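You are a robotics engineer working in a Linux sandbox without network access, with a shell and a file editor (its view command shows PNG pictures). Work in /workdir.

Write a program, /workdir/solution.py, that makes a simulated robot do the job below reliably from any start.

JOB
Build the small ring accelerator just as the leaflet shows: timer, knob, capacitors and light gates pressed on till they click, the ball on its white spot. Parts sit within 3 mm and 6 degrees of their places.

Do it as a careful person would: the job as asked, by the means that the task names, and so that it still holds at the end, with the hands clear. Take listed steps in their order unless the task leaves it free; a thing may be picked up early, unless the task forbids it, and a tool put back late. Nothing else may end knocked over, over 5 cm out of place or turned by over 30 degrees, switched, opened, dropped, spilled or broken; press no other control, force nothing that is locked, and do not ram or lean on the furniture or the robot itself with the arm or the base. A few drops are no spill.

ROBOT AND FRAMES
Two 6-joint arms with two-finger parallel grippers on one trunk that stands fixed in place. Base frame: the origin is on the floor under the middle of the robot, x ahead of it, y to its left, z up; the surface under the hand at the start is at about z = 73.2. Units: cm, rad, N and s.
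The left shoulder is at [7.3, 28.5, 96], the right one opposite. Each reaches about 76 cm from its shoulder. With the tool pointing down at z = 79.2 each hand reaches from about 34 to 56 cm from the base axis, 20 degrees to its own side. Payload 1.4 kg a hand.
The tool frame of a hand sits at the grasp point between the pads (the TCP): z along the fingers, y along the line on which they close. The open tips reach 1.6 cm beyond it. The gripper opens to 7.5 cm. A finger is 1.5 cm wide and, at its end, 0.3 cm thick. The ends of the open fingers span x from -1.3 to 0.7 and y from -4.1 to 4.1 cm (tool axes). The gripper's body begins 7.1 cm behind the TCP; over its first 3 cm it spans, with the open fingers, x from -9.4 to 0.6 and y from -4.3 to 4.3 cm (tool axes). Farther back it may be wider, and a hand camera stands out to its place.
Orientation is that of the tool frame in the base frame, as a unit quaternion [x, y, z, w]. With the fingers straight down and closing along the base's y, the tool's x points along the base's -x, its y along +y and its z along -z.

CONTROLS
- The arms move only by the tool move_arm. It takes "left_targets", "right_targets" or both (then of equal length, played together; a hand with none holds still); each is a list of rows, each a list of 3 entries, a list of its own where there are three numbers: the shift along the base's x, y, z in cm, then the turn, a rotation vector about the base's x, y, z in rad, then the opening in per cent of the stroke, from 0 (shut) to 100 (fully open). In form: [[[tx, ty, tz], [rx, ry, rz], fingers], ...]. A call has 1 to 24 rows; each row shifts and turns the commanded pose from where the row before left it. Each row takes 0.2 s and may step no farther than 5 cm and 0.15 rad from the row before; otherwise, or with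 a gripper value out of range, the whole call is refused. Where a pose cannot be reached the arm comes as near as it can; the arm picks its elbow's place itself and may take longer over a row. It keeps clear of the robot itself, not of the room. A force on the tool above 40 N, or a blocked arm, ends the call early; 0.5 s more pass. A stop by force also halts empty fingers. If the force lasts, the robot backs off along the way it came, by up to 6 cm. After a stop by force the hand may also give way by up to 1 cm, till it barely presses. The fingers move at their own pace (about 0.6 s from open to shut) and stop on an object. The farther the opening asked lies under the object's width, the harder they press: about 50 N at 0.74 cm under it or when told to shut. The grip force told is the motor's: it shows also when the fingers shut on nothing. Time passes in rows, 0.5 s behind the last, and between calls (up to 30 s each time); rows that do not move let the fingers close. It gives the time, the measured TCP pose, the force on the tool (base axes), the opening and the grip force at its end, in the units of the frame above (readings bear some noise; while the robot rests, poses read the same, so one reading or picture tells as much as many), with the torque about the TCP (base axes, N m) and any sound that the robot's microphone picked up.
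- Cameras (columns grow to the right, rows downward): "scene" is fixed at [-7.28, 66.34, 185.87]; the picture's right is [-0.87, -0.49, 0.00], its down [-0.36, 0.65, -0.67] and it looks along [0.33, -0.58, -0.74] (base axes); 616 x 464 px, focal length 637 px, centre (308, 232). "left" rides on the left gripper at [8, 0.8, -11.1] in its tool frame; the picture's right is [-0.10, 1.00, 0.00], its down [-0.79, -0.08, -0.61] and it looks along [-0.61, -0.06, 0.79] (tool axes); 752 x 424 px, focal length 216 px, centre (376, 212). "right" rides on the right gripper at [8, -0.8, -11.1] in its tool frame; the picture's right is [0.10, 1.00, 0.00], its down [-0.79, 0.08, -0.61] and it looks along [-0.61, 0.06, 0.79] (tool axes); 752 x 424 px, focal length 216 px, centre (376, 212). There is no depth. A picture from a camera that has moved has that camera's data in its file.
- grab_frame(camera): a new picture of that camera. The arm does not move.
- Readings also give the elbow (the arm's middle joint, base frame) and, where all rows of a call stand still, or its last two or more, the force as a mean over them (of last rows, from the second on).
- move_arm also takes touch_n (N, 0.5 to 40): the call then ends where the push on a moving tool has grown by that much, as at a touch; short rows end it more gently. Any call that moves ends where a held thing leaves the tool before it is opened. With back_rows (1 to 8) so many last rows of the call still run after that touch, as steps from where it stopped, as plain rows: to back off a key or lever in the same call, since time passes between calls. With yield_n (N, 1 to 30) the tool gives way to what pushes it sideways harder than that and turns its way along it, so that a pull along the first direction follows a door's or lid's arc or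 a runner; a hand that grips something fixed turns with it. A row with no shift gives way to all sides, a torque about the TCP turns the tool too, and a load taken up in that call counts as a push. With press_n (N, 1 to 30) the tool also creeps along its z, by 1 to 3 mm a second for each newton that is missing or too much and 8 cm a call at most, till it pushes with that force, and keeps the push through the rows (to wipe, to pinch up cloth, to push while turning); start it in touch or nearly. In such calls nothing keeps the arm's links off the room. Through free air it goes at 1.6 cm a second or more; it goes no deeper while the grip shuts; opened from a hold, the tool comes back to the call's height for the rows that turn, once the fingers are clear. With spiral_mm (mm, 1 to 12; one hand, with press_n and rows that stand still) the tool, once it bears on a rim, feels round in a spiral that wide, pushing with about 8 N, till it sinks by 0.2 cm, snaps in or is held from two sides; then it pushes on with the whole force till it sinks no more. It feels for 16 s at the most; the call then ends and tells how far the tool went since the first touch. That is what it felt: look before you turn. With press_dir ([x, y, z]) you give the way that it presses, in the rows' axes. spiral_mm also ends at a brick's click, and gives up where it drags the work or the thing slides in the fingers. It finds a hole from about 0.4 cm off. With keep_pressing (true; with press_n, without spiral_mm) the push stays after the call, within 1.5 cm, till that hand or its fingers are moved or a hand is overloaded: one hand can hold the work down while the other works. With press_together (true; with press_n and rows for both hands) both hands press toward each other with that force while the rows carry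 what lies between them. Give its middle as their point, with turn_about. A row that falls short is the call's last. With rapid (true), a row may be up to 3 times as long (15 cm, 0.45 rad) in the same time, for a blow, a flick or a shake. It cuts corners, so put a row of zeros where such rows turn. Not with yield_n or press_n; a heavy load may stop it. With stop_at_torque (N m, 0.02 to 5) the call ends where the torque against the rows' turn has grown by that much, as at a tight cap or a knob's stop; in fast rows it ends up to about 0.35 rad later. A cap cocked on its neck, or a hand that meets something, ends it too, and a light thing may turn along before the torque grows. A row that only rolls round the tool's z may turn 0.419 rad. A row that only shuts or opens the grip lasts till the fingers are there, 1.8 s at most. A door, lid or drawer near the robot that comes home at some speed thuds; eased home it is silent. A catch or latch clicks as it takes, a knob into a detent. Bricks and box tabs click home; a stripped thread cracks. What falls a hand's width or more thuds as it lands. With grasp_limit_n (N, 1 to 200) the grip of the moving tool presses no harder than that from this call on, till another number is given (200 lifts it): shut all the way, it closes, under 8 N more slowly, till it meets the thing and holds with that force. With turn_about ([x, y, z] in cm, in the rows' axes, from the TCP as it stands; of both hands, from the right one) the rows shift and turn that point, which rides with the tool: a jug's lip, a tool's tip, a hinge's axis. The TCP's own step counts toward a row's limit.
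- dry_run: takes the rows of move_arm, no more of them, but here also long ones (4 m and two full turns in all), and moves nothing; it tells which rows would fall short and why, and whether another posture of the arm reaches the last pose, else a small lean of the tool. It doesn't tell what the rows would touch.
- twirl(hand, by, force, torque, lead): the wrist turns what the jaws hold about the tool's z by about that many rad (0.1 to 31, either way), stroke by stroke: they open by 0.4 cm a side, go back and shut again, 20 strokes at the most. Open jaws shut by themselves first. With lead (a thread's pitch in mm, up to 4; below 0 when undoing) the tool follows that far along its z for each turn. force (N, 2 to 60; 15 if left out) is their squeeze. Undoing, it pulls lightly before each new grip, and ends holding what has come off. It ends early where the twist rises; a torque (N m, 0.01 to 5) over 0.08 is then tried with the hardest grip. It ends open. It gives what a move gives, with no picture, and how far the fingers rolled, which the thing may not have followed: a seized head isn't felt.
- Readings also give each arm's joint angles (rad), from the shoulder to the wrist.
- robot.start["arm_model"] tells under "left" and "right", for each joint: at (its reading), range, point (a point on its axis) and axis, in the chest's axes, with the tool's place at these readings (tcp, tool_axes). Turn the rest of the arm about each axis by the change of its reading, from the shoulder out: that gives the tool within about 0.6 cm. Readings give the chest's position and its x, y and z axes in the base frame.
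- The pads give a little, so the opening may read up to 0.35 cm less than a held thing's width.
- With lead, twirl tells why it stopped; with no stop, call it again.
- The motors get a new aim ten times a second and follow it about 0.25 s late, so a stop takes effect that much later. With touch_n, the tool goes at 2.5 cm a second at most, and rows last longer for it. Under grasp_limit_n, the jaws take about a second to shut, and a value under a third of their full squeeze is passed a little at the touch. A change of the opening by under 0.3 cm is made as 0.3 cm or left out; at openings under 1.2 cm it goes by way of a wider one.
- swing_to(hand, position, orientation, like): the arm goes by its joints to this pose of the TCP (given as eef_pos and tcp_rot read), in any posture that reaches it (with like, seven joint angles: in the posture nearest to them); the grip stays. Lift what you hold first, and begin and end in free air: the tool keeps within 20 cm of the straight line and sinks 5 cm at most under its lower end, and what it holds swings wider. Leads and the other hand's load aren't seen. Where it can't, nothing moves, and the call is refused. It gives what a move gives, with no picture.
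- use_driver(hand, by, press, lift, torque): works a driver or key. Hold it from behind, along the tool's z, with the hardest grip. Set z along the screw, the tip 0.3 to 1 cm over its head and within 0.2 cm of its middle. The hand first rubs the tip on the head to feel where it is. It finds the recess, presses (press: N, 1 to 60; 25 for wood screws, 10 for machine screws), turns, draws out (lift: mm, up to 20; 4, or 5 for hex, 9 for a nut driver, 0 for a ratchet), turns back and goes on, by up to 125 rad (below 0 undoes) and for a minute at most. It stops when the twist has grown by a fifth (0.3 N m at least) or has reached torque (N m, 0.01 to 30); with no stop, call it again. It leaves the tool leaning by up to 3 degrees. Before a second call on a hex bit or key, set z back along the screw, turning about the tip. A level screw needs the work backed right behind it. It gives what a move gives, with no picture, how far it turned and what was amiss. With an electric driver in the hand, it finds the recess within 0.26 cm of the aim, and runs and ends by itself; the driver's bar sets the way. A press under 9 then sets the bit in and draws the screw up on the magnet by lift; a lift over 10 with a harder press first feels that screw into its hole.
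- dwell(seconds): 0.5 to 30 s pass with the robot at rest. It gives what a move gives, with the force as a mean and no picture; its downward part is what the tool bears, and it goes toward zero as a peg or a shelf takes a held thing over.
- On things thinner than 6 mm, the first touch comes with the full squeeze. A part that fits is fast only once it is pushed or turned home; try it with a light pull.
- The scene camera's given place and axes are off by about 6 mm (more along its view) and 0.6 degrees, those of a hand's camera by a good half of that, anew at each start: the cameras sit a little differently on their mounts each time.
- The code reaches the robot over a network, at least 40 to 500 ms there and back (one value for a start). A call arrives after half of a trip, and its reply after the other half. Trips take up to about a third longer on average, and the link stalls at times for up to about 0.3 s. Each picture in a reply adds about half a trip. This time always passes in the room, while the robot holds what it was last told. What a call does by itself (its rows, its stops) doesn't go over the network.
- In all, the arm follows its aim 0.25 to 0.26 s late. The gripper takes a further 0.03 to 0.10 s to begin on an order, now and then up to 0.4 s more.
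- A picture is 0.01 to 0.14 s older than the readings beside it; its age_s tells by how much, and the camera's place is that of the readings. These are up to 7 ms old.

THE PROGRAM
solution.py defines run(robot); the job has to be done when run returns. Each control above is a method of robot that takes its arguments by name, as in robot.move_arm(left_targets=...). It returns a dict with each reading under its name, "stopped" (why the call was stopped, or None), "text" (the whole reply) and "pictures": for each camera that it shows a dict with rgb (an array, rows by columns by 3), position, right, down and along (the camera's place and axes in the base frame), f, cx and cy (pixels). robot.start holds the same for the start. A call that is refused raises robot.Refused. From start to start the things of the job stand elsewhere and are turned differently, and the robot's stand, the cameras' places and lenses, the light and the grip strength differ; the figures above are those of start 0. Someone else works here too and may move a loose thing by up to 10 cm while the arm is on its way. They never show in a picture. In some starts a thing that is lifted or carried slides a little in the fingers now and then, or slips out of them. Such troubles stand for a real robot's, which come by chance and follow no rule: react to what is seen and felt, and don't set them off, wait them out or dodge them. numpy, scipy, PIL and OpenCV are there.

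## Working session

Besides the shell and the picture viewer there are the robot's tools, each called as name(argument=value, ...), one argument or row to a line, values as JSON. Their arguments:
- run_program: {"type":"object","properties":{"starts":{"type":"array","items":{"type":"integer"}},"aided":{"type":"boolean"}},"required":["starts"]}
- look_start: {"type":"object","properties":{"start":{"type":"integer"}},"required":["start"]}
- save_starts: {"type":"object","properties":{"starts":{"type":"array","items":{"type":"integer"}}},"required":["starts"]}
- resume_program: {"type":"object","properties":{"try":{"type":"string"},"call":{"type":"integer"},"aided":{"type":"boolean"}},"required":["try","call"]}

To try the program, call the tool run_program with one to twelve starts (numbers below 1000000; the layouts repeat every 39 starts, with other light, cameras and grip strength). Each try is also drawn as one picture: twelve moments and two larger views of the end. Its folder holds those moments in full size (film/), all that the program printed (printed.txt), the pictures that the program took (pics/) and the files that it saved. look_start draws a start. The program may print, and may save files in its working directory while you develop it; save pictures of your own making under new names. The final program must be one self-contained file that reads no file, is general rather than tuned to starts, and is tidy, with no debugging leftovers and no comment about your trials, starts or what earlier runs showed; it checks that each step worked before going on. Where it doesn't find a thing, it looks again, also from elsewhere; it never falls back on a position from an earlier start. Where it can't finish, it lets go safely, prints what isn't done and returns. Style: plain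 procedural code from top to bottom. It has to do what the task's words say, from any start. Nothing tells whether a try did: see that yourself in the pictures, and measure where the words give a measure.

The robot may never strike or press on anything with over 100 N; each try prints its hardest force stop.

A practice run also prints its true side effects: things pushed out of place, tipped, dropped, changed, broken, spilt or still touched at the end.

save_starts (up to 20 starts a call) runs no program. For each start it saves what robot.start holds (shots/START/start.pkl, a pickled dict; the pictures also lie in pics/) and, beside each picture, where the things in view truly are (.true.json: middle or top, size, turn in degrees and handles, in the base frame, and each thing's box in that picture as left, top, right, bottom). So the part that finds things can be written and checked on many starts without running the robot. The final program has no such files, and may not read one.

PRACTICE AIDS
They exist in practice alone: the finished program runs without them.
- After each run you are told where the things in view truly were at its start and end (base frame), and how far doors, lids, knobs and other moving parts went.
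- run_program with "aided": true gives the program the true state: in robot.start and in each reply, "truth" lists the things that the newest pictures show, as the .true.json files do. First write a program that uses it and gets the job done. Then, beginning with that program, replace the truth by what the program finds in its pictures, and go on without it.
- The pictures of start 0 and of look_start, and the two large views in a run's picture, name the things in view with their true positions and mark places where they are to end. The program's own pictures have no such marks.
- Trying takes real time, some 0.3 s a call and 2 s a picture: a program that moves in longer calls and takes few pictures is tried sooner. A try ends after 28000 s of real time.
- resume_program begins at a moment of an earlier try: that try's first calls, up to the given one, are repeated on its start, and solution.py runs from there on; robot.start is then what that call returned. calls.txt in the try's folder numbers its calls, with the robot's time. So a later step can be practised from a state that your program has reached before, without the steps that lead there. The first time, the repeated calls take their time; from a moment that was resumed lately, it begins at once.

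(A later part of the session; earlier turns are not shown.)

```bash
cd /workdir && cat mk.sh && wc -l src/* dev/*.py && cat src/1_core.py
```

```text
#!/bin/bash
# mk.sh [extra files]: development build
cd /workdir; cat src/*.py "$@" dev/hooks.py > solution.py; python -m py_compile solution.py && wc -l solution.py
   192 src/1_core.py
   332 src/2_shapes.py
   303 src/3_fit.py
   255 src/4_find.py
   291 src/5_move.py
    45 dev/ba.py
    44 dev/base.py
     8 dev/cal4.py
    15 dev/crops.py
    32 dev/e1.py
     5 dev/ed.py
    19 dev/fake.py
    43 dev/fing.py
   132 dev/geo.py
    50 dev/hooks.py
    40 dev/kin.py
     9 dev/mont.py
    34 dev/off.py
     8 dev/reach.py
    79 dev/shapes.py
    33 dev/t.py
    15 dev/t2.py
     3 dev/t_none.py
    18 dev/t_survey.py
    35 dev/u.py
  2040 total
"""Builds the small ring accelerator from its kit.

The hand cameras find the board and the parts by their colours and edges. Pictures of the
board also calibrate each arm. A planner picks grasps, with stops on the mat where a part
has to be turned over or handed to the other arm. Lengths are in cm, angles in rad.
"""
import itertools
from types import SimpleNamespace as Record

import cv2
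import numpy as np
from scipy.spatial import ConvexHull
from scipy.spatial.transform import Rotation

PI = np.pi
DEG = PI / 180
MAT_TOP = 73.2
MAT_THICKNESS = 0.2
BOARD_TOP = MAT_TOP + 1.0
STROKE = 7.5

world = Record()


class Trouble(Exception):
    """A step has not worked and has to be taken up afresh."""


# ---------------------------------------------------------------- poses (4 x 4 matrices)

def shift(x=0.0, y=0.0, z=0.0):
    x, y, z = np.broadcast_arrays(x, y, z)
    T = np.tile(np.eye(4), x.shape + (1, 1))
    T[..., 0, 3], T[..., 1, 3], T[..., 2, 3] = x, y, z
    return T


def turn(axis, angle):
    i, j = {"x": (1, 2), "y": (2, 0), "z": (0, 1)}[axis]
    T = np.tile(np.eye(4), np.shape(angle) + (1, 1))
    T[..., i, i] = T[..., j, j] = np.cos(angle)
    T[..., j, i] = np.sin(angle)
    T[..., i, j] = -np.sin(angle)
    return T


def pose(position, axes):
    T = np.eye(4)
    u, _, v = np.linalg.svd(np.asarray(axes, float))
    T[:3, :3], T[:3, 3] = u @ v, position
    return T


def inverse(T):
    return np.linalg.inv(T)


def carry(T, points):
    """The points, moved by one pose or by each of several."""
    return np.asarray(points, float) @ np.swapaxes(T[..., :3, :3], -1, -2) + T[..., None, :3, 3]


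def nudge(step):
    """The pose of a shift and a rotation vector."""
    T = shift(*step[:3])
    T[:3, :3] = cv2.Rodrigues(np.array(step[3:], float))[0]
    return T


def gap(A, B):
    """The shift and rotation vector that lead from A to B, in the axes of A."""
    T = inverse(A) @ B
    return np.r_[T[:3, 3], Rotation.from_matrix(T[:3, :3]).as_rotvec()]


def stride(A, B):
    """The shift and rotation vector that lead from A to B, in the outer axes."""
    return (gap(A, B).reshape(2, 3) @ A[:3, :3].T).ravel()


def moved(T, step):
    """The pose after a shift and a turn about its own origin, in the outer axes."""
    return shift(*(T[:3, 3] + step[:3])) @ nudge(np.r_[0, 0, 0, step[3:]]) @ shift(*-T[:3, 3]) @ T


def adjoint(T):
    """Takes a small step from the inner axes of T to the outer ones."""
    R = T[:3, :3]
    return np.block([[R, np.cross(T[:3, 3], R.T).T], [np.zeros((3, 3)), R]])


def spread(length, angle):
    """The covariance of a small step; each argument is one deviation or three."""
    return np.diag(np.r_[np.broadcast_to(length, 3), np.broadcast_to(angle, 3)] ** 2)


def restated(covariance, T):
    return adjoint(T) @ covariance @ adjoint(T).T


def norm(v):
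    return np.linalg.norm(v, axis=-1)


def unit(v):
    return v / np.maximum(norm(v), 1e-9)[..., None]


# ---------------------------------------------------------------- the arms' kinematics

JOINT_RANGE = np.array([[-2.58, 3.01], [-1.53, 2.05], [0.5, 3.05],
                        [-1.535, 1.535], [0.035, 3.10], [-2.059, 2.059]])
UPPER_ARM, FOREARM, WRIST_LINK, WRIST_TO_TCP = 26.4, (-6.0, 0, 24.5), 7.4, (4.4, 0, 16.63)
# An arm's errors: six joint offsets, its base's pose, its camera's pose, and the sag of three joints.
ERROR_SPREAD = np.r_[np.array([0.8, 0.8, 0.8, 2.8, 2, 2.5]) * DEG, 1.1, 0.5, 0.6, np.array([0.25, 0.7, 0.05]) * DEG,
                     [0.4] * 3, [0.4 * DEG] * 3, np.array([0.3, 0.8, 1.5]) * DEG]
USUAL_SAG = np.array([0.45, 0.6, 2.0]) * DEG


def link_frames(arm, q):
    """The frames of elbow, wrist pitch, wrist yaw and tool on the arm's own base."""
    q = np.moveaxis(q, -1, 0)
    elbow = turn("z", arm.side * q[0]) @ shift(x=2) @ turn("y", q[1]) @ shift(z=UPPER_ARM)
    pitch = elbow @ turn("y", q[2]) @ shift(*FOREARM)
    yaw = pitch @ turn("y", q[3]) @ shift(z=WRIST_LINK)
    tool = yaw @ turn("x", arm.side * (q[4] - PI / 2)) @ turn("z", arm.side * q[5]) @ shift(*WRIST_TO_TCP)
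    return elbow, pitch, yaw, tool


def solve_joints(arm, T):
    """The joint angles for tool poses on the arm's own base; NaN beyond its reach."""
    R = T[..., :3, :3]
    x, y, z = np.moveaxis(T[..., :3, 3] - R @ WRIST_TO_TCP, -1, 0)
    heading = np.arctan2(y, x)
    c, s = np.cos(heading), np.sin(heading)
    pitch = np.arctan2(c * R[..., 0, 2] + s * R[..., 1, 2], R[..., 2, 2]) % (2 * PI)
    across = [c * R[..., 1, k] - s * R[..., 0, k] for k in range(3)]
    out = np.hypot(x, y) - 2 - WRIST_LINK * np.sin(pitch)
    up = z - WRIST_LINK * np.cos(pitch)
    fore = norm(FOREARM)
    cosine = (out ** 2 + up ** 2 - UPPER_ARM ** 2 - fore ** 2) / (2 * UPPER_ARM * fore)
    bend = np.arccos(np.where(abs(cosine) <= 1, cosine, np.nan))
    shoulder = np.arctan2(out, up) - np.arctan2(fore * np.sin(bend), UPPER_ARM + fore * np.cos(bend))
    elbow = bend - np.arctan2(FOREARM[0], FOREARM[2])
    return np.stack([arm.side * heading, shoulder, elbow, pitch - shoulder - elbow,
                     PI / 2 - arm.side * np.arcsin(np.clip(across[2], -1, 1)),
                     arm.side * np.arctan2(across[0], across[1])], -1)


def calibration(arm, state=None):
    """The arm's true base, its true camera mount and all its errors."""
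    errors = (world.state if state is None else state)[arm.slot]
    return arm.base @ nudge(errors[6:12]), arm.mount @ nudge(errors[12:18]), errors


def joint_errors(errors, q):
    """How far the joints truly stand from their readings: offsets, and sag under the arm's weight."""
    leans = np.sin(np.cumsum(q[..., 1:4], -1) - [0, 0.24, 0]) * [0.87, 0.55, 0.19]
    result = np.zeros(np.shape(q)) + errors[:6]
    result[..., 1:4] += np.cumsum(leans[..., ::-1], -1)[..., ::-1] * (USUAL_SAG + errors[18:])
    return result


def true_frames(arm, q, state=None):
    base, _, errors = calibration(arm, state)
    return [base @ frame for frame in link_frames(arm, q + joint_errors(errors, q))]


def tool_at(arm, q, state=None):
    """Where the tool truly is at these joint readings."""
    return true_frames(arm, q, state)[3]


def camera_at(arm, q, state=None):
    return tool_at(arm, q, state) @ calibration(arm, state)[1]


def joints_for(arm, T):
    """The joint readings at which the tool truly has these poses."""
    base, _, errors = calibration(arm)
    q = solve_joints(arm, inverse(base) @ T)
    return q - joint_errors(errors, q - errors[:6])


def slack(q):
    """How far the joints stay from their limits; below zero where they cannot be had."""
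    return np.nan_to_num(np.minimum(q - JOINT_RANGE[:, 0], JOINT_RANGE[:, 1] - q).min(-1), nan=-1.0)


def board_pose(state=None):
    x, y, yaw = (world.state if state is None else state)[-3:]
    return shift(x, y, BOARD_TOP) @ turn("z", yaw)
```

```bash
cd /workdir && cat src/2_shapes.py
```

```text
# ---------------------------------------------------------------- shapes
# A shape is a set of edge samples, for fitting it to pictures, and of convex solids, for
# hidden edges, silhouettes and clearances. Patches are solids of another colour.

def sketch(step=0.2):
    return Record(samples=[], solids=[], patches=[], step=step)


def add_edge(s, a, b, weight=1.0, drawn=0, radius=0.0):
    """A straight edge, a drawn line or, with a radius, one flank of a cylinder."""
    a, b = np.array(a, float), np.array(b, float)
    n = max(1, round(norm(b - a) / s.step))
    for t in (np.arange(n) + 0.5) / n:
        s.samples.append(np.r_[a + (b - a) * t, unit(b - a), radius, drawn, weight])


def add_path(s, points, weight=1.0, closed=True):
    for a, b in zip(points, points[1:] + points[:1] if closed else points[1:]):
        add_edge(s, a, b, weight)


def add_arc(s, T, radius, start=0.0, end=2 * PI, weight=1.0, drawn=0):
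    n = max(8, int((end - start) * radius / s.step))
    for at in T @ turn("z", start + (end - start) * (np.arange(n) + 0.5) / n) @ shift(x=radius):
        s.samples.append(np.r_[at[:3, 3], at[:3, 1], 0, drawn, weight])


def rectangle(x0, x1, y0, y1, z):
    return [(x0, y0, z), (x1, y0, z), (x1, y1, z), (x0, y1, z)]


def block(x0, x1, y0, y1, z0, z1):
    return np.array(rectangle(x0, x1, y0, y1, z0) + rectangle(x0, x1, y0, y1, z1), float)


def cylinder(T, radius, height):
    ring = (turn("z", np.arange(12) * PI / 6) @ shift(x=radius))[:, :3, 3]
    return carry(T, np.r_[ring, ring + [0, 0, height]])


def add_box(s, *limits, foot=1.0, solid=True):
    corners = block(*limits)
    add_path(s, list(corners[:4]), foot)
    add_path(s, list(corners[4:]))
    for a, b in zip(corners[:4], corners[4:]):
        add_edge(s, a, b)
    if solid:
        s.solids.append(corners)


def add_drum(s, T, radius, height, top=1.0, foot=1.0, own_colour=True):
    add_arc(s, T, radius, weight=foot)
    add_arc(s, T @ shift(z=height), radius, weight=top)
    for side in (-1, 1):
        add_edge(s, *carry(T, [(0, 0, 0), (0, 0, height)]), radius=side * radius)
    s.solids.append(cylinder(T, radius, height))
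    if not own_colour:
        s.patches.append((s.solids[-1], None))


def add_eyelet(s, x, y, radius, height):
    add_drum(s, shift(x, y), radius, height, foot=0.5)
    for z in (0, height):
        add_arc(s, shift(x, y, z), 0.325)


def finished(s):
    rows = np.array([row for row in s.samples if row[8] > 0]).reshape(-1, 9)
    planes = [np.unique(ConvexHull(solid).equations.round(5), axis=0) for solid in s.solids]
    return Record(points=rows[:, :3], tangents=rows[:, 3:6], traits=rows[:, 6:] * [1, 1, s.step],
                  solids=s.solids, planes=planes, patches=s.patches)


def joined(members):
    """One shape from several, each with its pose."""
    return Record(points=np.concatenate([carry(T, s.points) for s, T in members]),
                  tangents=np.concatenate([s.tangents @ T[:3, :3].T for s, T in members]),
                  traits=np.concatenate([s.traits for s, _ in members]),
                  solids=[carry(T, solid) for s, T in members for solid in s.solids],
                  planes=[planes @ inverse(T) for s, T in members for planes in s.planes], patches=[])


BOARD_HALF = (17.6, 12.8)
PINS = [(a * x, b * y) for x, y in ((3.8, 10.7), (6.2, 10.7), (15.7, 1.2)) for a in (-1, 1) for b in (-1, 1)]
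PIN_HEIGHT, SOCKET_HEIGHT, TRACK_HEIGHT, EYELET_HEIGHT, TIMER_HEIGHT, SHAFT_X = 1.9, 0.6, 2.57, 0.57, 2.35, 1.94


def board_shape(outline_only=False):
    s = sketch(0.3)
    x, y = BOARD_HALF
    add_box(s, -x, x, -y, y, MAT_TOP - BOARD_TOP, 0, foot=0)
    if outline_only:
        return finished(s)
    for side in (-1, 1):
        for radius in (6.32, 9.72):
            add_edge(s, (-5, side * radius, 0), (5, side * radius, 0), drawn=1)
            add_arc(s, shift(x=5 * side) @ turn("z", -side * PI / 2), radius, 0, PI, drawn=1)
        add_path(s, rectangle(-2.18, 2.18, side * 10.83, side * 12.2, 0))
    for pin in PINS:
        add_drum(s, shift(*pin), 0.3, PIN_HEIGHT - 0.3, top=0, foot=0)
        s.solids[-1] = cylinder(shift(*pin), 0.3, PIN_HEIGHT)
    for x, half in ((0, 3.56), (-7.6, 1.46), (7.6, 1.46)):
        x0, x1, y = x - half, x + half, 2.36
        add_box(s, x0, x1, -y, y, 0, SOCKET_HEIGHT, solid=False)
        add_box(s, x0 + 0.3, x1 - 0.3, 0.3 - y, y - 0.3, 0, SOCKET_HEIGHT, solid=False)
        for wall in ((x0, x0 + 0.3, -y, y), (x1 - 0.3, x1, -y, y), (x0, x1, -y, 0.3 - y), (x0, x1, y - 0.3, y)):
            s.solids.append(block(*wall, 0, SOCKET_HEIGHT))
    return finished(s)


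PROFILE = [(-1.6, 0), (-1.6, TRACK_HEIGHT), (-0.78, TRACK_HEIGHT), (-0.44, 1.92),
           (0.44, 1.92), (0.78, TRACK_HEIGHT), (1.6, TRACK_HEIGHT), (1.6, 0)]
PROFILE_WEIGHTS = (0.5, 1, 1, 0.5, 0.5, 1, 1, 0.5)


def track_solids(a, b):
    """The two walls and the floor of the track between two of its cross-sections."""
    return [np.array([end[i] for end in (a, b) for i in piece]) for piece in ((0, 1, 2, 3), (4, 5, 6, 7), (0, 3, 4, 7))]


def coil_shape():
    s = sketch()
    axis = shift(z=2.6) @ turn("y", PI / 2)
    for side in (-1, 1):
        inner, outer = ([(side * x, y, z) for y, z in PROFILE] for x in (1.8, 4.95))
        add_path(s, outer)
        for a, b, weight in zip(inner, outer, PROFILE_WEIGHTS):
            add_edge(s, a, b, weight)
        s.solids += track_solids(inner, outer) + [block(side * 3.8 - 0.55, side * 3.8 + 0.55, -2.3, -1.6, 0, EYELET_HEIGHT)]
        add_drum(s, axis @ shift(z=side * 1.5), 2.3, side * 0.3)
        add_eyelet(s, side * 3.8, -2.7, 0.88, EYELET_HEIGHT)
        add_drum(s, shift(-3.5, side * 1.21, TRACK_HEIGHT), 0.17, 0.55, top=0, foot=0, own_colour=False)
    add_drum(s, axis @ shift(z=-1.5), 2.0, 3.0, top=0, foot=0, own_colour=False)
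    return finished(s)


def curve_shape():
    """A quarter circle of track, with its origin in its own middle."""
    s = sketch()
    angles = np.linspace(0.0075, PI / 2 - 0.0075, 13)
    for (y, z), weight in zip(PROFILE, PROFILE_WEIGHTS):
        add_arc(s, shift(z=z), 8 + y, angles[0], angles[-1], weight)
    sections = [list(carry(T, [(8 + y, 0, z) for y, z in PROFILE])) for T in turn("z", angles)]
    for a, b in zip(sections, sections[1:]):
        s.solids += track_solids(a, b)
    for end, order in ((0, [0, 1, 2]), (-1, [1, 0, 2])):
        add_path(s, sections[end])
        add_eyelet(s, *np.array([10.7, 1.2])[order[:2]], 0.88, EYELET_HEIGHT)
        s.solids.append(block(9.4, 10.3, 0.65, 1.75, 0, EYELET_HEIGHT)[:, order])
    return joined([(finished(s), inverse(CURVE_MIDDLE))])


CURVE_MIDDLE = turn("z", PI / 4) @ shift(x=8)


def clip_shape():
    s = sketch(0.15)
    add_box(s, -0.6, 0.6, -0.72, 0.72, 0, 3.28, foot=0.5)
    for side in (-1, 1):
        add_eyelet(s, side * 1.2, 0, 0.82, 0.72)
    return finished(s)


def gate_shape():
    s = sketch(0.15)
    add_box(s, -0.65, 0.65, -1.7, 1.7, 1.36, 2.78)
    add_arc(s, shift(z=2.81), 0.28, weight=0.5)
    for side in (-1, 1):
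        add_box(s, -0.62, 0.62, side * 0.82, side * 1.69, 0.91, 1.36)
        add_drum(s, shift(y=side * 1.21), 0.41, 0.91, top=0)
    return finished(s)


def capacitor_shape():
    s = sketch()
    add_box(s, -1.1, 1.1, -2, 2, 0, 3.4)
    s.patches += [(np.array(rectangle(-0.7, 0.7, -1.6, 1.6, 3.4)), None)]
    return finished(s)


def timer_shape():
    s = sketch()
    add_box(s, -3.2, 3.2, -2, 2, 0, TIMER_HEIGHT, foot=0.7)
    display = rectangle(-2.8, 0.6, -0.4, 1.2, TIMER_HEIGHT)
    add_path(s, display)
    s.patches += [(np.array(rectangle(-2.8, 0.6, -1.7, -0.6, TIMER_HEIGHT)), None), (np.array(display), (0, 0, 1))]
    add_drum(s, shift(SHAFT_X, 0, TIMER_HEIGHT), 0.6, 0.23, foot=0, own_colour=False)
    add_drum(s, shift(SHAFT_X, 0, TIMER_HEIGHT + 0.23), 0.27, 1.2, top=0, foot=0, own_colour=False)
    return finished(s)


def knob_shape():
    s = sketch(0.12)
    add_drum(s, shift(), 0.97, 1.7, foot=0.7)
    s.patches.append((cylinder(shift(), 0.3, 0), (0, 0, -1)))
    return finished(s)


BALL_RADIUS = 0.7


def ball_shape():
    """Its samples lie in its middle; each stands for the outline in one direction."""
    s = sketch(0.12)
    directions = [(turn("z", 2.4 * k) @ turn("y", np.arccos(1 - (k + 0.5) / 30)))[:3, 2] for k in range(60)]
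    s.samples = [np.r_[0, 0, 0, d, BALL_RADIUS, 2, 0.6] for d in directions]
    s.solids.append(BALL_RADIUS * np.array(directions))
    return finished(s)


def disc_shape():
    s = sketch()
    add_drum(s, shift(), 2.2, 0.6, foot=0.5)
    return finished(s)


FINGER_TIP = 1.55
FINGER_SECTIONS = np.array([(FINGER_TIP, -0.73, 0.3), (-1.1, -2.55, 0.76), (-4.9, -5.2, 2.35), (-6.2, -9.4, 2.55)])


def finger_shape(side):
    """One finger in the tool's frame with the gripper shut; sections are z, far x and thickness."""
    s = sketch(0.15)
    flank = [(0.6, side * y, z) for z, _, y in FINGER_SECTIONS]
    add_path(s, flank, closed=False)
    add_path(s, [(0.6, side * 0.33, -5.35), (0.6, -side * 0.06, FINGER_TIP), flank[0]], closed=False)
    add_path(s, [(0.6, -side * 0.06, FINGER_TIP), (-0.73, 0, FINGER_TIP), (-4.71, 0, -4.3)], closed=False)
    sections = [rectangle(x, 0.6, side * 0.02, side * y, z) for z, x, y in FINGER_SECTIONS]
    for section in sections[1:]:
        section[1] = (0.6, side * 0.3, section[1][2])
    s.solids = [np.array(a + b) for a, b in zip(sections, sections[1:])]
    return finished(s)


def palm_shape():
    s = sketch()
    s.solids = [block(-9.4, 0.6, -4.7, 4.7, -10.1, -6.0), cylinder(shift(-4.4, 0, -22), 3.4, 12)]
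    return finished(s)


FINGERS = {side: finger_shape(side) for side in (-1, 1)}
PALM = palm_shape()
BARE_BOARD = board_shape()


def gripper_shape(opening):
    return joined([(PALM, shift())] + [(FINGERS[side], shift(y=side * opening / 2)) for side in (-1, 1)])


# ---------------------------------------------------------------- the kit

def rest_pose(shape, middle, down):
    """How a shape comes to lie when it is laid with this direction down, its middle over the origin."""
    corners = np.concatenate(shape.solids)
    planes = ConvexHull(corners).equations
    down = unit(np.array(down, float))
    for _ in range(9):
        down = planes[(-(planes @ np.r_[middle, 1]) / np.maximum(planes[:, :3] @ down, 1e-9)).argmin(), :3]
    level = np.eye(3)[abs(down).argmin()]
    T = pose((0, 0, 0), [np.cross(np.cross(down, level), down), np.cross(level, down), -down]) @ shift(*-np.array(middle))
    return shift(z=-carry(T, corners)[:, 2].min()) @ T


def pinches(axis, width, spots, cost=0.0, frame=np.eye(4)):
    """Grasps across an axis at some spots, from all round it: tool pose, width and cost."""
    across = {"x": turn("z", PI / 2), "y": shift(), "z": turn("x", PI / 2)}[axis]
    return [(frame @ shift(*spot) @ across @ turn("x", flip) @ turn("y", angle) @ shift(0.25, 0, depth - FINGER_TIP), width, cost + extra)
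            for spot in spots for flip in (0, PI) for angle in np.arange(0, 360, 10) * DEG
            for depth, extra in ((0.9, 0), (0.45, 0.4))]


def make_kind(name, colour, shape, middle, grasps, places, turns=1, downs=((0, 0, -1),), engage=0.0, clicks=False):
    """A kind of part. It looks the same after so many turns about z, and goes home over the length engage."""
    others = [down for down in np.r_[np.eye(3), -np.eye(3)] if tuple(down) not in downs]
    tools, widths, costs = (np.array(column) for column in zip(*grasps)) if grasps else ([], [], [])
    return Record(name=name, colour=colour, shape=shape, middle=np.array(middle, float), places=places,
                  tools=tools, widths=widths, costs=costs, twins=turn("z", np.arange(turns) * 2 * PI / turns),
                  rests=[rest_pose(shape, middle, down) for down in [*downs, *others]], usual_rests=len(downs),
                  radius=norm(np.concatenate(shape.solids) - middle).max(), engage=engage, clicks=clicks)


def coil_kind(colour, yaw):
    grasps = (pinches("y", 4.6, [(0, 0, 2.9)]) + pinches("y", 3.2, [(-3.1, 0, 1.8), (3.1, 0, 1.8)], 1.5)
              + pinches("z", 4.6, [(0, 0, 2.6)], 1))
    return make_kind(colour + " coil", colour, coil_shape(), (0, -0.1, 2.0), grasps, [turn("z", yaw) @ shift(y=-8)], engage=PIN_HEIGHT)


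def curve_kind():
    grasps = []
    for angle, cost in ((0, 0), (-15, 0.7), (15, 0.7), (-30, 1.8), (30, 1.8)):
        frame = shift(x=-8) @ turn("z", angle * DEG) @ shift(x=8)
        grasps += pinches("x", 3.2, [(0, 0, 1.5)], cost, frame)
    places = [shift(x) @ turn("z", k * PI / 2) @ CURVE_MIDDLE for k, x in enumerate((5, -5, -5, 5))]
    return make_kind("track curve", "grey", curve_shape(), (-0.7, 0, 1.2), grasps + pinches("z", TRACK_HEIGHT, [(0, 0, 1.3)], 1),
                     places, engage=PIN_HEIGHT)


def ball_kind():
    kind = make_kind("ball", "pale", ball_shape(), (0, 0, 0), [], [shift(3.5, -8, 1.92 + BALL_RADIUS)], 24)
    kind.tools = np.array([turn("y", PI) @ shift(0.1, 0, depth - FINGER_TIP) for depth in (0.45, 0.3)])
    kind.widths, kind.costs = np.full(2, 2 * BALL_RADIUS), np.array([0, 0.3])
    kind.twins = np.concatenate([kind.twins @ turn("y", pitch * DEG) for pitch in range(-50, 31, 10)])
    kind.rests = [shift(z=BALL_RADIUS)]
    return kind


SIDEWAYS = ((1, 0, 0), (-1, 0, 0), (0, 0, -1))
TIMER = make_kind("timer", "purple", timer_shape(), (0, 0, 1.2),
                  pinches("y", 4, [(0, 0, 1.6)]) + pinches("y", 4, [(-1.5, 0, 1.6), (1.5, 0, 1.6)], 1)
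                  + pinches("x", 6.4, [(0, 0, 1.6)], 1) + pinches("z", TIMER_HEIGHT, [(-0.5, 0, 1.2)], 1),
                  [shift()], engage=SOCKET_HEIGHT, clicks=True)
CAPACITOR = make_kind("capacitor", "red", capacitor_shape(), (0, 0, 1.7),
                      pinches("y", 4, [(0, 0, 1.8)]) + pinches("y", 4, [(x, 0, z) for x in (-0.4, 0.4) for z in (1.8, 2.5)], 0.3)
                      + pinches("x", 2.2, [(0, 0, 2.2)]) + pinches("z", 3.4, [(0, 0, 1.7)], 0.3),
                      [shift(x=-7.6), shift(x=7.6)], 2, SIDEWAYS, SOCKET_HEIGHT, True)
KNOB = make_kind("knob", "pale", knob_shape(), (0, 0, 0.85), pinches("y", 1.94, [(0, 0, 1.1)]) + pinches("z", 1.7, [(0, 0, 0.85)], 1),
                 [shift(SHAFT_X, 0, TIMER_HEIGHT + 0.23)], 24, engage=1.2, clicks=True)
ORANGE_COIL, BLUE_COIL, CURVE, BALL = coil_kind("orange", 0), coil_kind("blue", PI), curve_kind(), ball_kind()
CLIP = make_kind("lock clip", "yellow", clip_shape(), (0, 0, 1.2),
                 pinches("x", 1.2, [(0, 0, 2.4)]) + pinches("y", 1.44, [(0, 0, 2.4)]) + pinches("x", 1.2, [(0, 0, 2.8)], 0.3)
                 + pinches("y", 1.44, [(0, 0, 2.85)], 0.3) + pinches("z", 3.28, [(0, 0, 1.64)], 1),
                 [shift(x, y, EYELET_HEIGHT) @ turn("z", 0 if y else PI / 2)
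                  for x, y in ((-5, -10.7), (5, -10.7), (-5, 10.7), (5, 10.7), (-15.7, 0), (15.7, 0))],
                 2, engage=PIN_HEIGHT - EYELET_HEIGHT)
GATE = make_kind("light gate", "dark", gate_shape(), (0, 0, 1.75),
                 pinches("y", 3.4, [(0, 0, 2.05)]) + pinches("y", 3.4, [(-0.25, 0, 2.05), (0.25, 0, 2.05)], 0.3)
                 + pinches("x", 1.3, [(0, 0, 2.2)]) + pinches("z", 1.42, [(0, 0, 2.07)], 1.5),
                 [shift(-3.5, -8, TRACK_HEIGHT), shift(3.5, 8, TRACK_HEIGHT)], 2, SIDEWAYS, 0.55, True)
DISC = make_kind("green disc", "lime", disc_shape(), (0, 0, 0.3), [], [], 24)
STEPS = [TIMER, CAPACITOR, KNOB, BLUE_COIL, ORANGE_COIL, CURVE, CLIP, GATE, BALL]
```

```bash
cd /workdir && cat src/3_fit.py
```

```text
# ---------------------------------------------------------------- fitting shapes to pictures
# A search is a list of (reach, tolerance) in pixels, from coarse to fine.

NARROW = ((4, 1.5), (3, 1), (3, 0.7))
MEDIUM = ((8, 4), (5, 2)) + NARROW[1:]
WIDE = ((20, 8), (12, 5)) + MEDIUM


def project(view, points):
    """The pixels of points in the camera's frame."""
    return points[..., :2] / np.maximum(points[..., 2:], 1e-3) * view.focal + view.centre


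def inside(view, pixels, border=0):
    return ((pixels >= border) & (pixels <= view.size - 1 - border)).all(-1)


def hidden(shape, eye, points, margin):
    """Which of the points the shape, grown by the margin, hides from the eye."""
    rays = points - eye
    lengths, directions = norm(rays), unit(rays)
    result = np.zeros(len(points), bool)
    for solid, planes in zip(shape.solids, shape.planes):
        middle = solid.mean(0) - eye
        radius = norm(solid - eye - middle).max() + 2 * max(margin, 0)
        along = directions @ middle
        k = np.flatnonzero((middle @ middle - along ** 2 < radius ** 2) & (along - radius < lengths) & ~result)
        if len(k):
            rate = rays[k] @ planes[:, :3].T
            cut = (margin - planes[:, 3] - planes[:, :3] @ eye) / np.where(abs(rate) < 1e-9, 1e-9, rate)
            entering = rate <= -1e-9
            result[k] = np.where(entering, cut, 0).max(1).clip(0) < np.where(entering, 1, cut).min(1).clip(None, 1)
    return result


def outline(shape, eye):
    """The samples and their tangents, with those of round faces moved to the outline."""
    sight = eye - shape.points
    tangents = shape.tangents.copy()
    ball = shape.traits[:, 1] == 2
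    tangents[ball] = unit(np.cross(tangents[ball], sight[ball]))
    sight -= tangents * (sight * tangents).sum(1, keepdims=True)
    radius = shape.traits[:, :1]
    sine = (abs(radius) / np.maximum(norm(sight), 1e-6)[:, None]).clip(0, 1)
    sight = unit(sight)
    return shape.points + abs(radius) * sine * sight + radius * np.sqrt(1 - sine ** 2) * np.cross(tangents, sight), tangents


def visible_edges(view, shape, T, screens=()):
    """The samples in sight when the shape has pose T in the camera's frame; screens may hide them."""
    eye = inverse(T)[:3, 3]
    points, tangents = outline(shape, eye)
    seen = carry(T, points)
    k = np.flatnonzero((seen[:, 2] > 2) & inside(view, project(view, seen), 5))
    for screen, at in screens:
        back = inverse(at)
        k = k[~hidden(screen, back[:3, 3], carry(back, seen[k]), 0.12)]
    k = k[~hidden(shape, eye, points[k], -0.025)]
    pixels = project(view, seen[k])
    along = 100 * (project(view, seen[k] + 0.01 * tangents[k] @ T[:3, :3].T) - pixels)
    weights = np.minimum(norm(along) * shape.traits[k, 2] / 3, 1)
    return Record(points=points[k], pixels=pixels, normals=unit(along[:, ::-1] * [-1, 1]),
                  weights=weights, drawn=shape.traits[k, 1] == 1)


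def edge_candidates(image, edges, reach):
    """The offsets and strengths of the four best edges across each sample."""
    steps = np.arange(-reach - 2, reach + 2.01, 0.5)
    profile = 0
    for aside in (-1, 0, 1):
        centres = edges.pixels + aside * edges.normals[:, ::-1] * [1, -1]
        at = (centres[:, None] + steps[:, None] * edges.normals[:, None]).astype(np.float32)
        profile = profile + cv2.remap(image, at, None, cv2.INTER_CUBIC, borderMode=cv2.BORDER_REPLICATE) / 3
    slope = norm(profile[:, 5:-3] + profile[:, 6:-2] - profile[:, 3:-5] - profile[:, 2:-6]) / 3
    light = profile.sum(2)
    before, here, after = light[:, :-8], light[:, 4:-4], light[:, 8:]
    dip = 0.3 * ((np.minimum(before, after) - here).clip(0) + (before + after - 2 * here).clip(0))
    response = np.where(edges.drawn[:, None], dip, slope)
    a, b, c = response[:, :-2], response[:, 1:-1], response[:, 2:]
    offsets = steps[5:-5] + 0.25 * (a - c) / np.minimum(a - 2 * b + c, -1e-6)
    level = (light[:, 3:-7] + light[:, 7:-3]) / 6
    strengths = np.where((b > a) & (b >= c), b, 0) / (2.2 * level + 0.03)
    best = np.argsort(-strengths, axis=1)[:, :4]
    return np.take_along_axis(offsets, best, 1), np.take_along_axis(strengths, best, 1)


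def fit_edges(view, shape, T, doubt, screens=(), search=MEDIUM, start=None, image=None):
    """Fits a shape whose pose in the camera's frame is T with covariance doubt.

    Gives the fitted pose, the share of the edges that were found, and what they tell of the pose.
    """
    prior = np.linalg.inv(doubt)
    fit = Record(pose=T if start is None else start, score=0.0, information=np.zeros((6, 6)), support=0.0)
    for reach, tolerance in search:
        edges = visible_edges(view, shape, fit.pose, screens)
        if len(edges.points) < 8:
            return Record(pose=T, score=0.0, information=np.zeros((6, 6)), support=0.0)
        offsets, strengths = edge_candidates(view.light if image is None else image, edges, reach)
        merit = np.sqrt(np.minimum(strengths / 0.15, 1).clip(0)) * (strengths > 0.012)
        rows = np.arange(len(offsets))
        for _ in range(5):
            seen = carry(fit.pose, edges.points)
            misses = offsets - ((project(view, seen) - edges.pixels) * edges.normals).sum(1)[:, None]
            match = merit * np.exp(-0.5 * np.minimum((misses / tolerance) ** 2, 50))
            best = match.argmax(1)
            weights = edges.weights * match[rows, best]
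            depth = seen[:, 2:]
            pull = np.c_[edges.normals, -(edges.normals * seen[:, :2]).sum(1, keepdims=True) / depth]
            pull = (pull * view.focal / depth) @ fit.pose[:3, :3]
            jacobian = np.c_[pull, np.cross(edges.points, pull)]
            weighted = jacobian.T * weights / max(tolerance, 1) ** 2
            fit.information = weighted @ jacobian
            step = np.linalg.solve(fit.information + prior, weighted @ misses[rows, best] - prior @ gap(T, fit.pose))
            fit.pose = fit.pose @ nudge(step)
        fit.support = weights.sum()
        fit.score = fit.support / edges.weights.sum()
    return fit


def convex_mask(view, solids, T, mask, value=1, corner=(0, 0)):
    """Paints solids, with pose T in the camera's frame, into a mask that begins at a corner of the picture."""
    for solid in solids:
        seen = carry(T, solid)
        if seen[:, 2].max() > 1:
            seen[:, 2] = seen[:, 2].clip(1)
            hull = cv2.convexHull(np.round((project(view, seen) - corner) * 16).astype(np.int32))
            cv2.fillConvexPoly(mask, hull, value, cv2.LINE_8, 4)
    return mask


def grown(mask, radius):
    return cv2.dilate(mask, cv2.getStructuringElement(cv2.MORPH_ELLIPSE, (2 * radius + 1,) * 2))


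def camera_of(picture):
    return pose(picture["position"], np.transpose([picture["right"], picture["down"], picture["along"]]))


def make_view(arm, picture):
    """A hand camera's picture in linear light, with its calibrated pose."""
    rgb = np.asarray(picture["rgb"])[:, :, :3]
    q = solve_joints(arm, inverse(arm.base) @ camera_of(picture) @ inverse(arm.stated_mount))
    return Record(arm=arm, q=q, pose=camera_at(arm, q), opening=arm.opening, shades=None, gripper=None,
                  light=cv2.GaussianBlur((rgb.astype(np.float32) / 255) ** 2.2, (0, 0), 0.5),
                  focal=picture["f"], centre=np.array([picture["cx"], picture["cy"]]) - 0.5,
                  size=np.array(rgb.shape[1::-1]))


def gripper_screen(view):
    return gripper_shape(view.opening), inverse(calibration(view.arm)[1])


def gripper_mask(view):
    if view.gripper is None:
        shape, T = gripper_screen(view)
        view.gripper = grown(convex_mask(view, shape.solids, T, np.zeros(view.size[::-1], np.uint8)), 3) > 0
    return view.gripper


CELL = 0.5
GROUND_X, GROUND_Y = np.meshgrid(np.arange(5, 90, CELL), np.arange(-105, 80, CELL))


def ground_map(view, image, z):
    """The image as it lies on the level plane at z, and where that plane is in good sight."""
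    seen = carry(inverse(view.pose), np.dstack([GROUND_X, GROUND_Y, np.full(GROUND_X.shape, z)]))
    at = project(view, seen).clip(-9, 9999).astype(np.float32)
    shown = cv2.remap((~gripper_mask(view)).astype(np.uint8), at, None, cv2.INTER_NEAREST) > 0
    steep = norm(seen) < 2.8 * (view.pose[2, 3] - z)
    return cv2.remap(image, at, None, cv2.INTER_NEAREST), shown & steep & (seen[..., 2] > 1)


def balanced(inner, outer):
    return inner / inner.sum() - outer / outer.sum()


def best_place(ground, pattern, yaws, allowed):
    """The score and the pose at which a pattern, a function of x and y, best matches a ground map."""
    x, y = np.meshgrid(*[np.arange(-52, 53) * CELL] * 2)
    best = (-np.inf, None)
    for yaw in yaws:
        template = pattern(x * np.cos(yaw) + y * np.sin(yaw), y * np.cos(yaw) - x * np.sin(yaw))
        scores = np.where(allowed, cv2.filter2D(ground, -1, template, borderType=cv2.BORDER_CONSTANT), -1)
        at = np.unravel_index(scores.argmax(), scores.shape)
        if scores[at] > best[0]:
            best = scores[at], shift(GROUND_X[at], GROUND_Y[at]) @ turn("z", yaw)
    return best


# ---------------------------------------------------------------- calibration on the board
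# One Kalman filter holds both arms' errors and the board's place on the mat.

def find_camera_mount(arm, view):
    """Places the camera relative to the fingers that it shows."""
    shape, T = gripper_screen(view)
    doubt = spread(0.5, 0.45 * DEG)
    fit = fit_edges(view, shape, T, restated(doubt, inverse(T)), search=WIDE)
    if fit.score > 0.5:
        arm.mount = inverse(fit.pose)
        information = adjoint(arm.mount).T @ fit.information @ adjoint(arm.mount) / 4
        mount = arm.slot[12:18]
        world.doubt[np.ix_(mount, mount)] = np.linalg.inv(np.linalg.inv(doubt) + information) + spread(0.02, 0.05 * DEG)


def board_forecast(view, state):
    """The board's pose in the camera's frame, and how it depends on the filter's state."""
    def seen(x):
        return inverse(camera_at(view.arm, view.q, x)) @ board_pose(x)

    T = seen(state)
    jacobian = np.zeros((6, len(state)))
    for k in np.r_[view.arm.slot, -3:0]:
        other = state.copy()
        other[k] += 1e-4
        jacobian[:, k] = gap(T, seen(other)) / 1e-4
    return T, jacobian


def arm_noise(T):
    """What the calibration cannot explain, for a thing with pose T in the camera's frame."""
    return restated(spread(0.06, 0.13 * DEG), inverse(T))


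def learn_from_board(view, fit):
    """Updates the filter with a fit of the board, unless the two disagree."""
    noise = np.linalg.inv(fit.information + np.eye(6) * 1e-3) + arm_noise(fit.pose)
    state = world.state
    for _ in range(3):
        T, jacobian = board_forecast(view, state)
        surprise = gap(T, fit.pose) + jacobian @ (state - world.state)
        weight = np.linalg.inv(jacobian @ world.doubt @ jacobian.T + noise)
        gain = world.doubt @ jacobian.T @ weight
        state = world.state + gain @ surprise
    note("learn", view.arm.name, round(fit.score, 2), round(fit.support), "chi", round(surprise @ weight @ surprise, 1), state[-3:])
    if surprise @ weight @ surprise > 60:
        return False
    world.state = state
    world.doubt = world.doubt - gain @ jacobian @ world.doubt
    world.doubt = (world.doubt + world.doubt.T) / 2 + np.diag(np.r_[ERROR_SPREAD, ERROR_SPREAD, 0, 0, 0] * 0.004) ** 2
    view.pose = camera_at(view.arm, view.q)
    return True


def unsettle_board(length, angle):
    """Allows for the board having been pushed."""
    world.doubt[-3:, -3:] += np.diag([length, length, angle]) ** 2


def track_board(view, screens=()):
    """Fits the board, with what is built on it, near its known place; None if it is not there."""
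    T, jacobian = board_forecast(view, world.state)
    doubt = jacobian @ world.doubt @ jacobian.T + arm_noise(T)
    screens = [gripper_screen(view), *screens]
    for widen, search in ((2, MEDIUM), (30, WIDE)):
        rough = fit_edges(view, world.built, T, widen * doubt, screens, search)
        fit = fit_edges(view, world.built, rough.pose, spread(0.5, 2 * DEG), screens, NARROW[1:])
        show("board", view, world.built, fit, screens)
        if fit.score > 0.42 and fit.support > 40 and learn_from_board(view, fit):
            return fit
    return None


def search_board(view):
    """Looks for the board anywhere in the view: a wooden rectangle with mat around it."""
    red, green, _ = np.moveaxis(cv2.GaussianBlur(view.light, (0, 0), 1) + 0.004, 2, 0)
    warmth = np.log(red / green).clip(-0.5, 0.5)
    ground, shown = ground_map(view, warmth, BOARD_TOP)

    def plank(x, y):
        beyond = np.maximum(abs(x) - BOARD_HALF[0], abs(y) - BOARD_HALF[1])
        return balanced(beyond < 0, (beyond > 0) & (beyond < 3))

    score, place = best_place(ground * shown, plank, np.arange(0, PI, 3 * DEG), shown)
    note("board search", score)
    if score < 0.25:
        return None
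    T, screens = inverse(view.pose) @ shift(z=BOARD_TOP) @ place, [gripper_screen(view)]
    doubt = spread(2.0, 4 * DEG)
    rough = fit_edges(view, board_shape(True), T, doubt, screens, WIDE[:3], image=np.dstack([warmth + 1] * 3))
    if world.board_known and (inverse(view.pose @ rough.pose) @ board_pose())[0, 0] < 0:
        rough.pose = rough.pose @ turn("z", PI)
    fit = max((fit_edges(view, world.built, rough.pose, doubt, screens, search) for search in (WIDE[1:], MEDIUM)),
              key=lambda f: f.score)
    show("search", view, world.built, fit, screens)
    if fit.score < 0.52 or fit.support < 150:
        return None
    if not world.board_known:
        marks = project(view, carry(fit.pose, [(x, y, 0) for x in (-1.6, -0.8, 0, 0.8, 1.6) for y in (11.5, -11.5)]))
        u, v = marks.round().astype(int).clip(0, view.size - 1).T
        signs = (colour_mask(view, "blue")[v, u] * 1 - colour_mask(view, "orange")[v, u]) * inside(view, marks)
        vote = signs[::2].sum() - signs[1::2].sum()
        if abs(vote) < 3:
            return None
        if vote < 0:
            fit = fit_edges(view, world.built, fit.pose @ turn("z", PI), doubt, screens, NARROW)
    elif learn_from_board(view, fit):
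        return fit
    T = view.pose @ fit.pose
    world.state[-3:] = T[0, 3], T[1, 3], np.arctan2(T[1, 0], T[0, 0])
    unsettle_board(10, 0.3)
    return fit if learn_from_board(view, fit) else None
```

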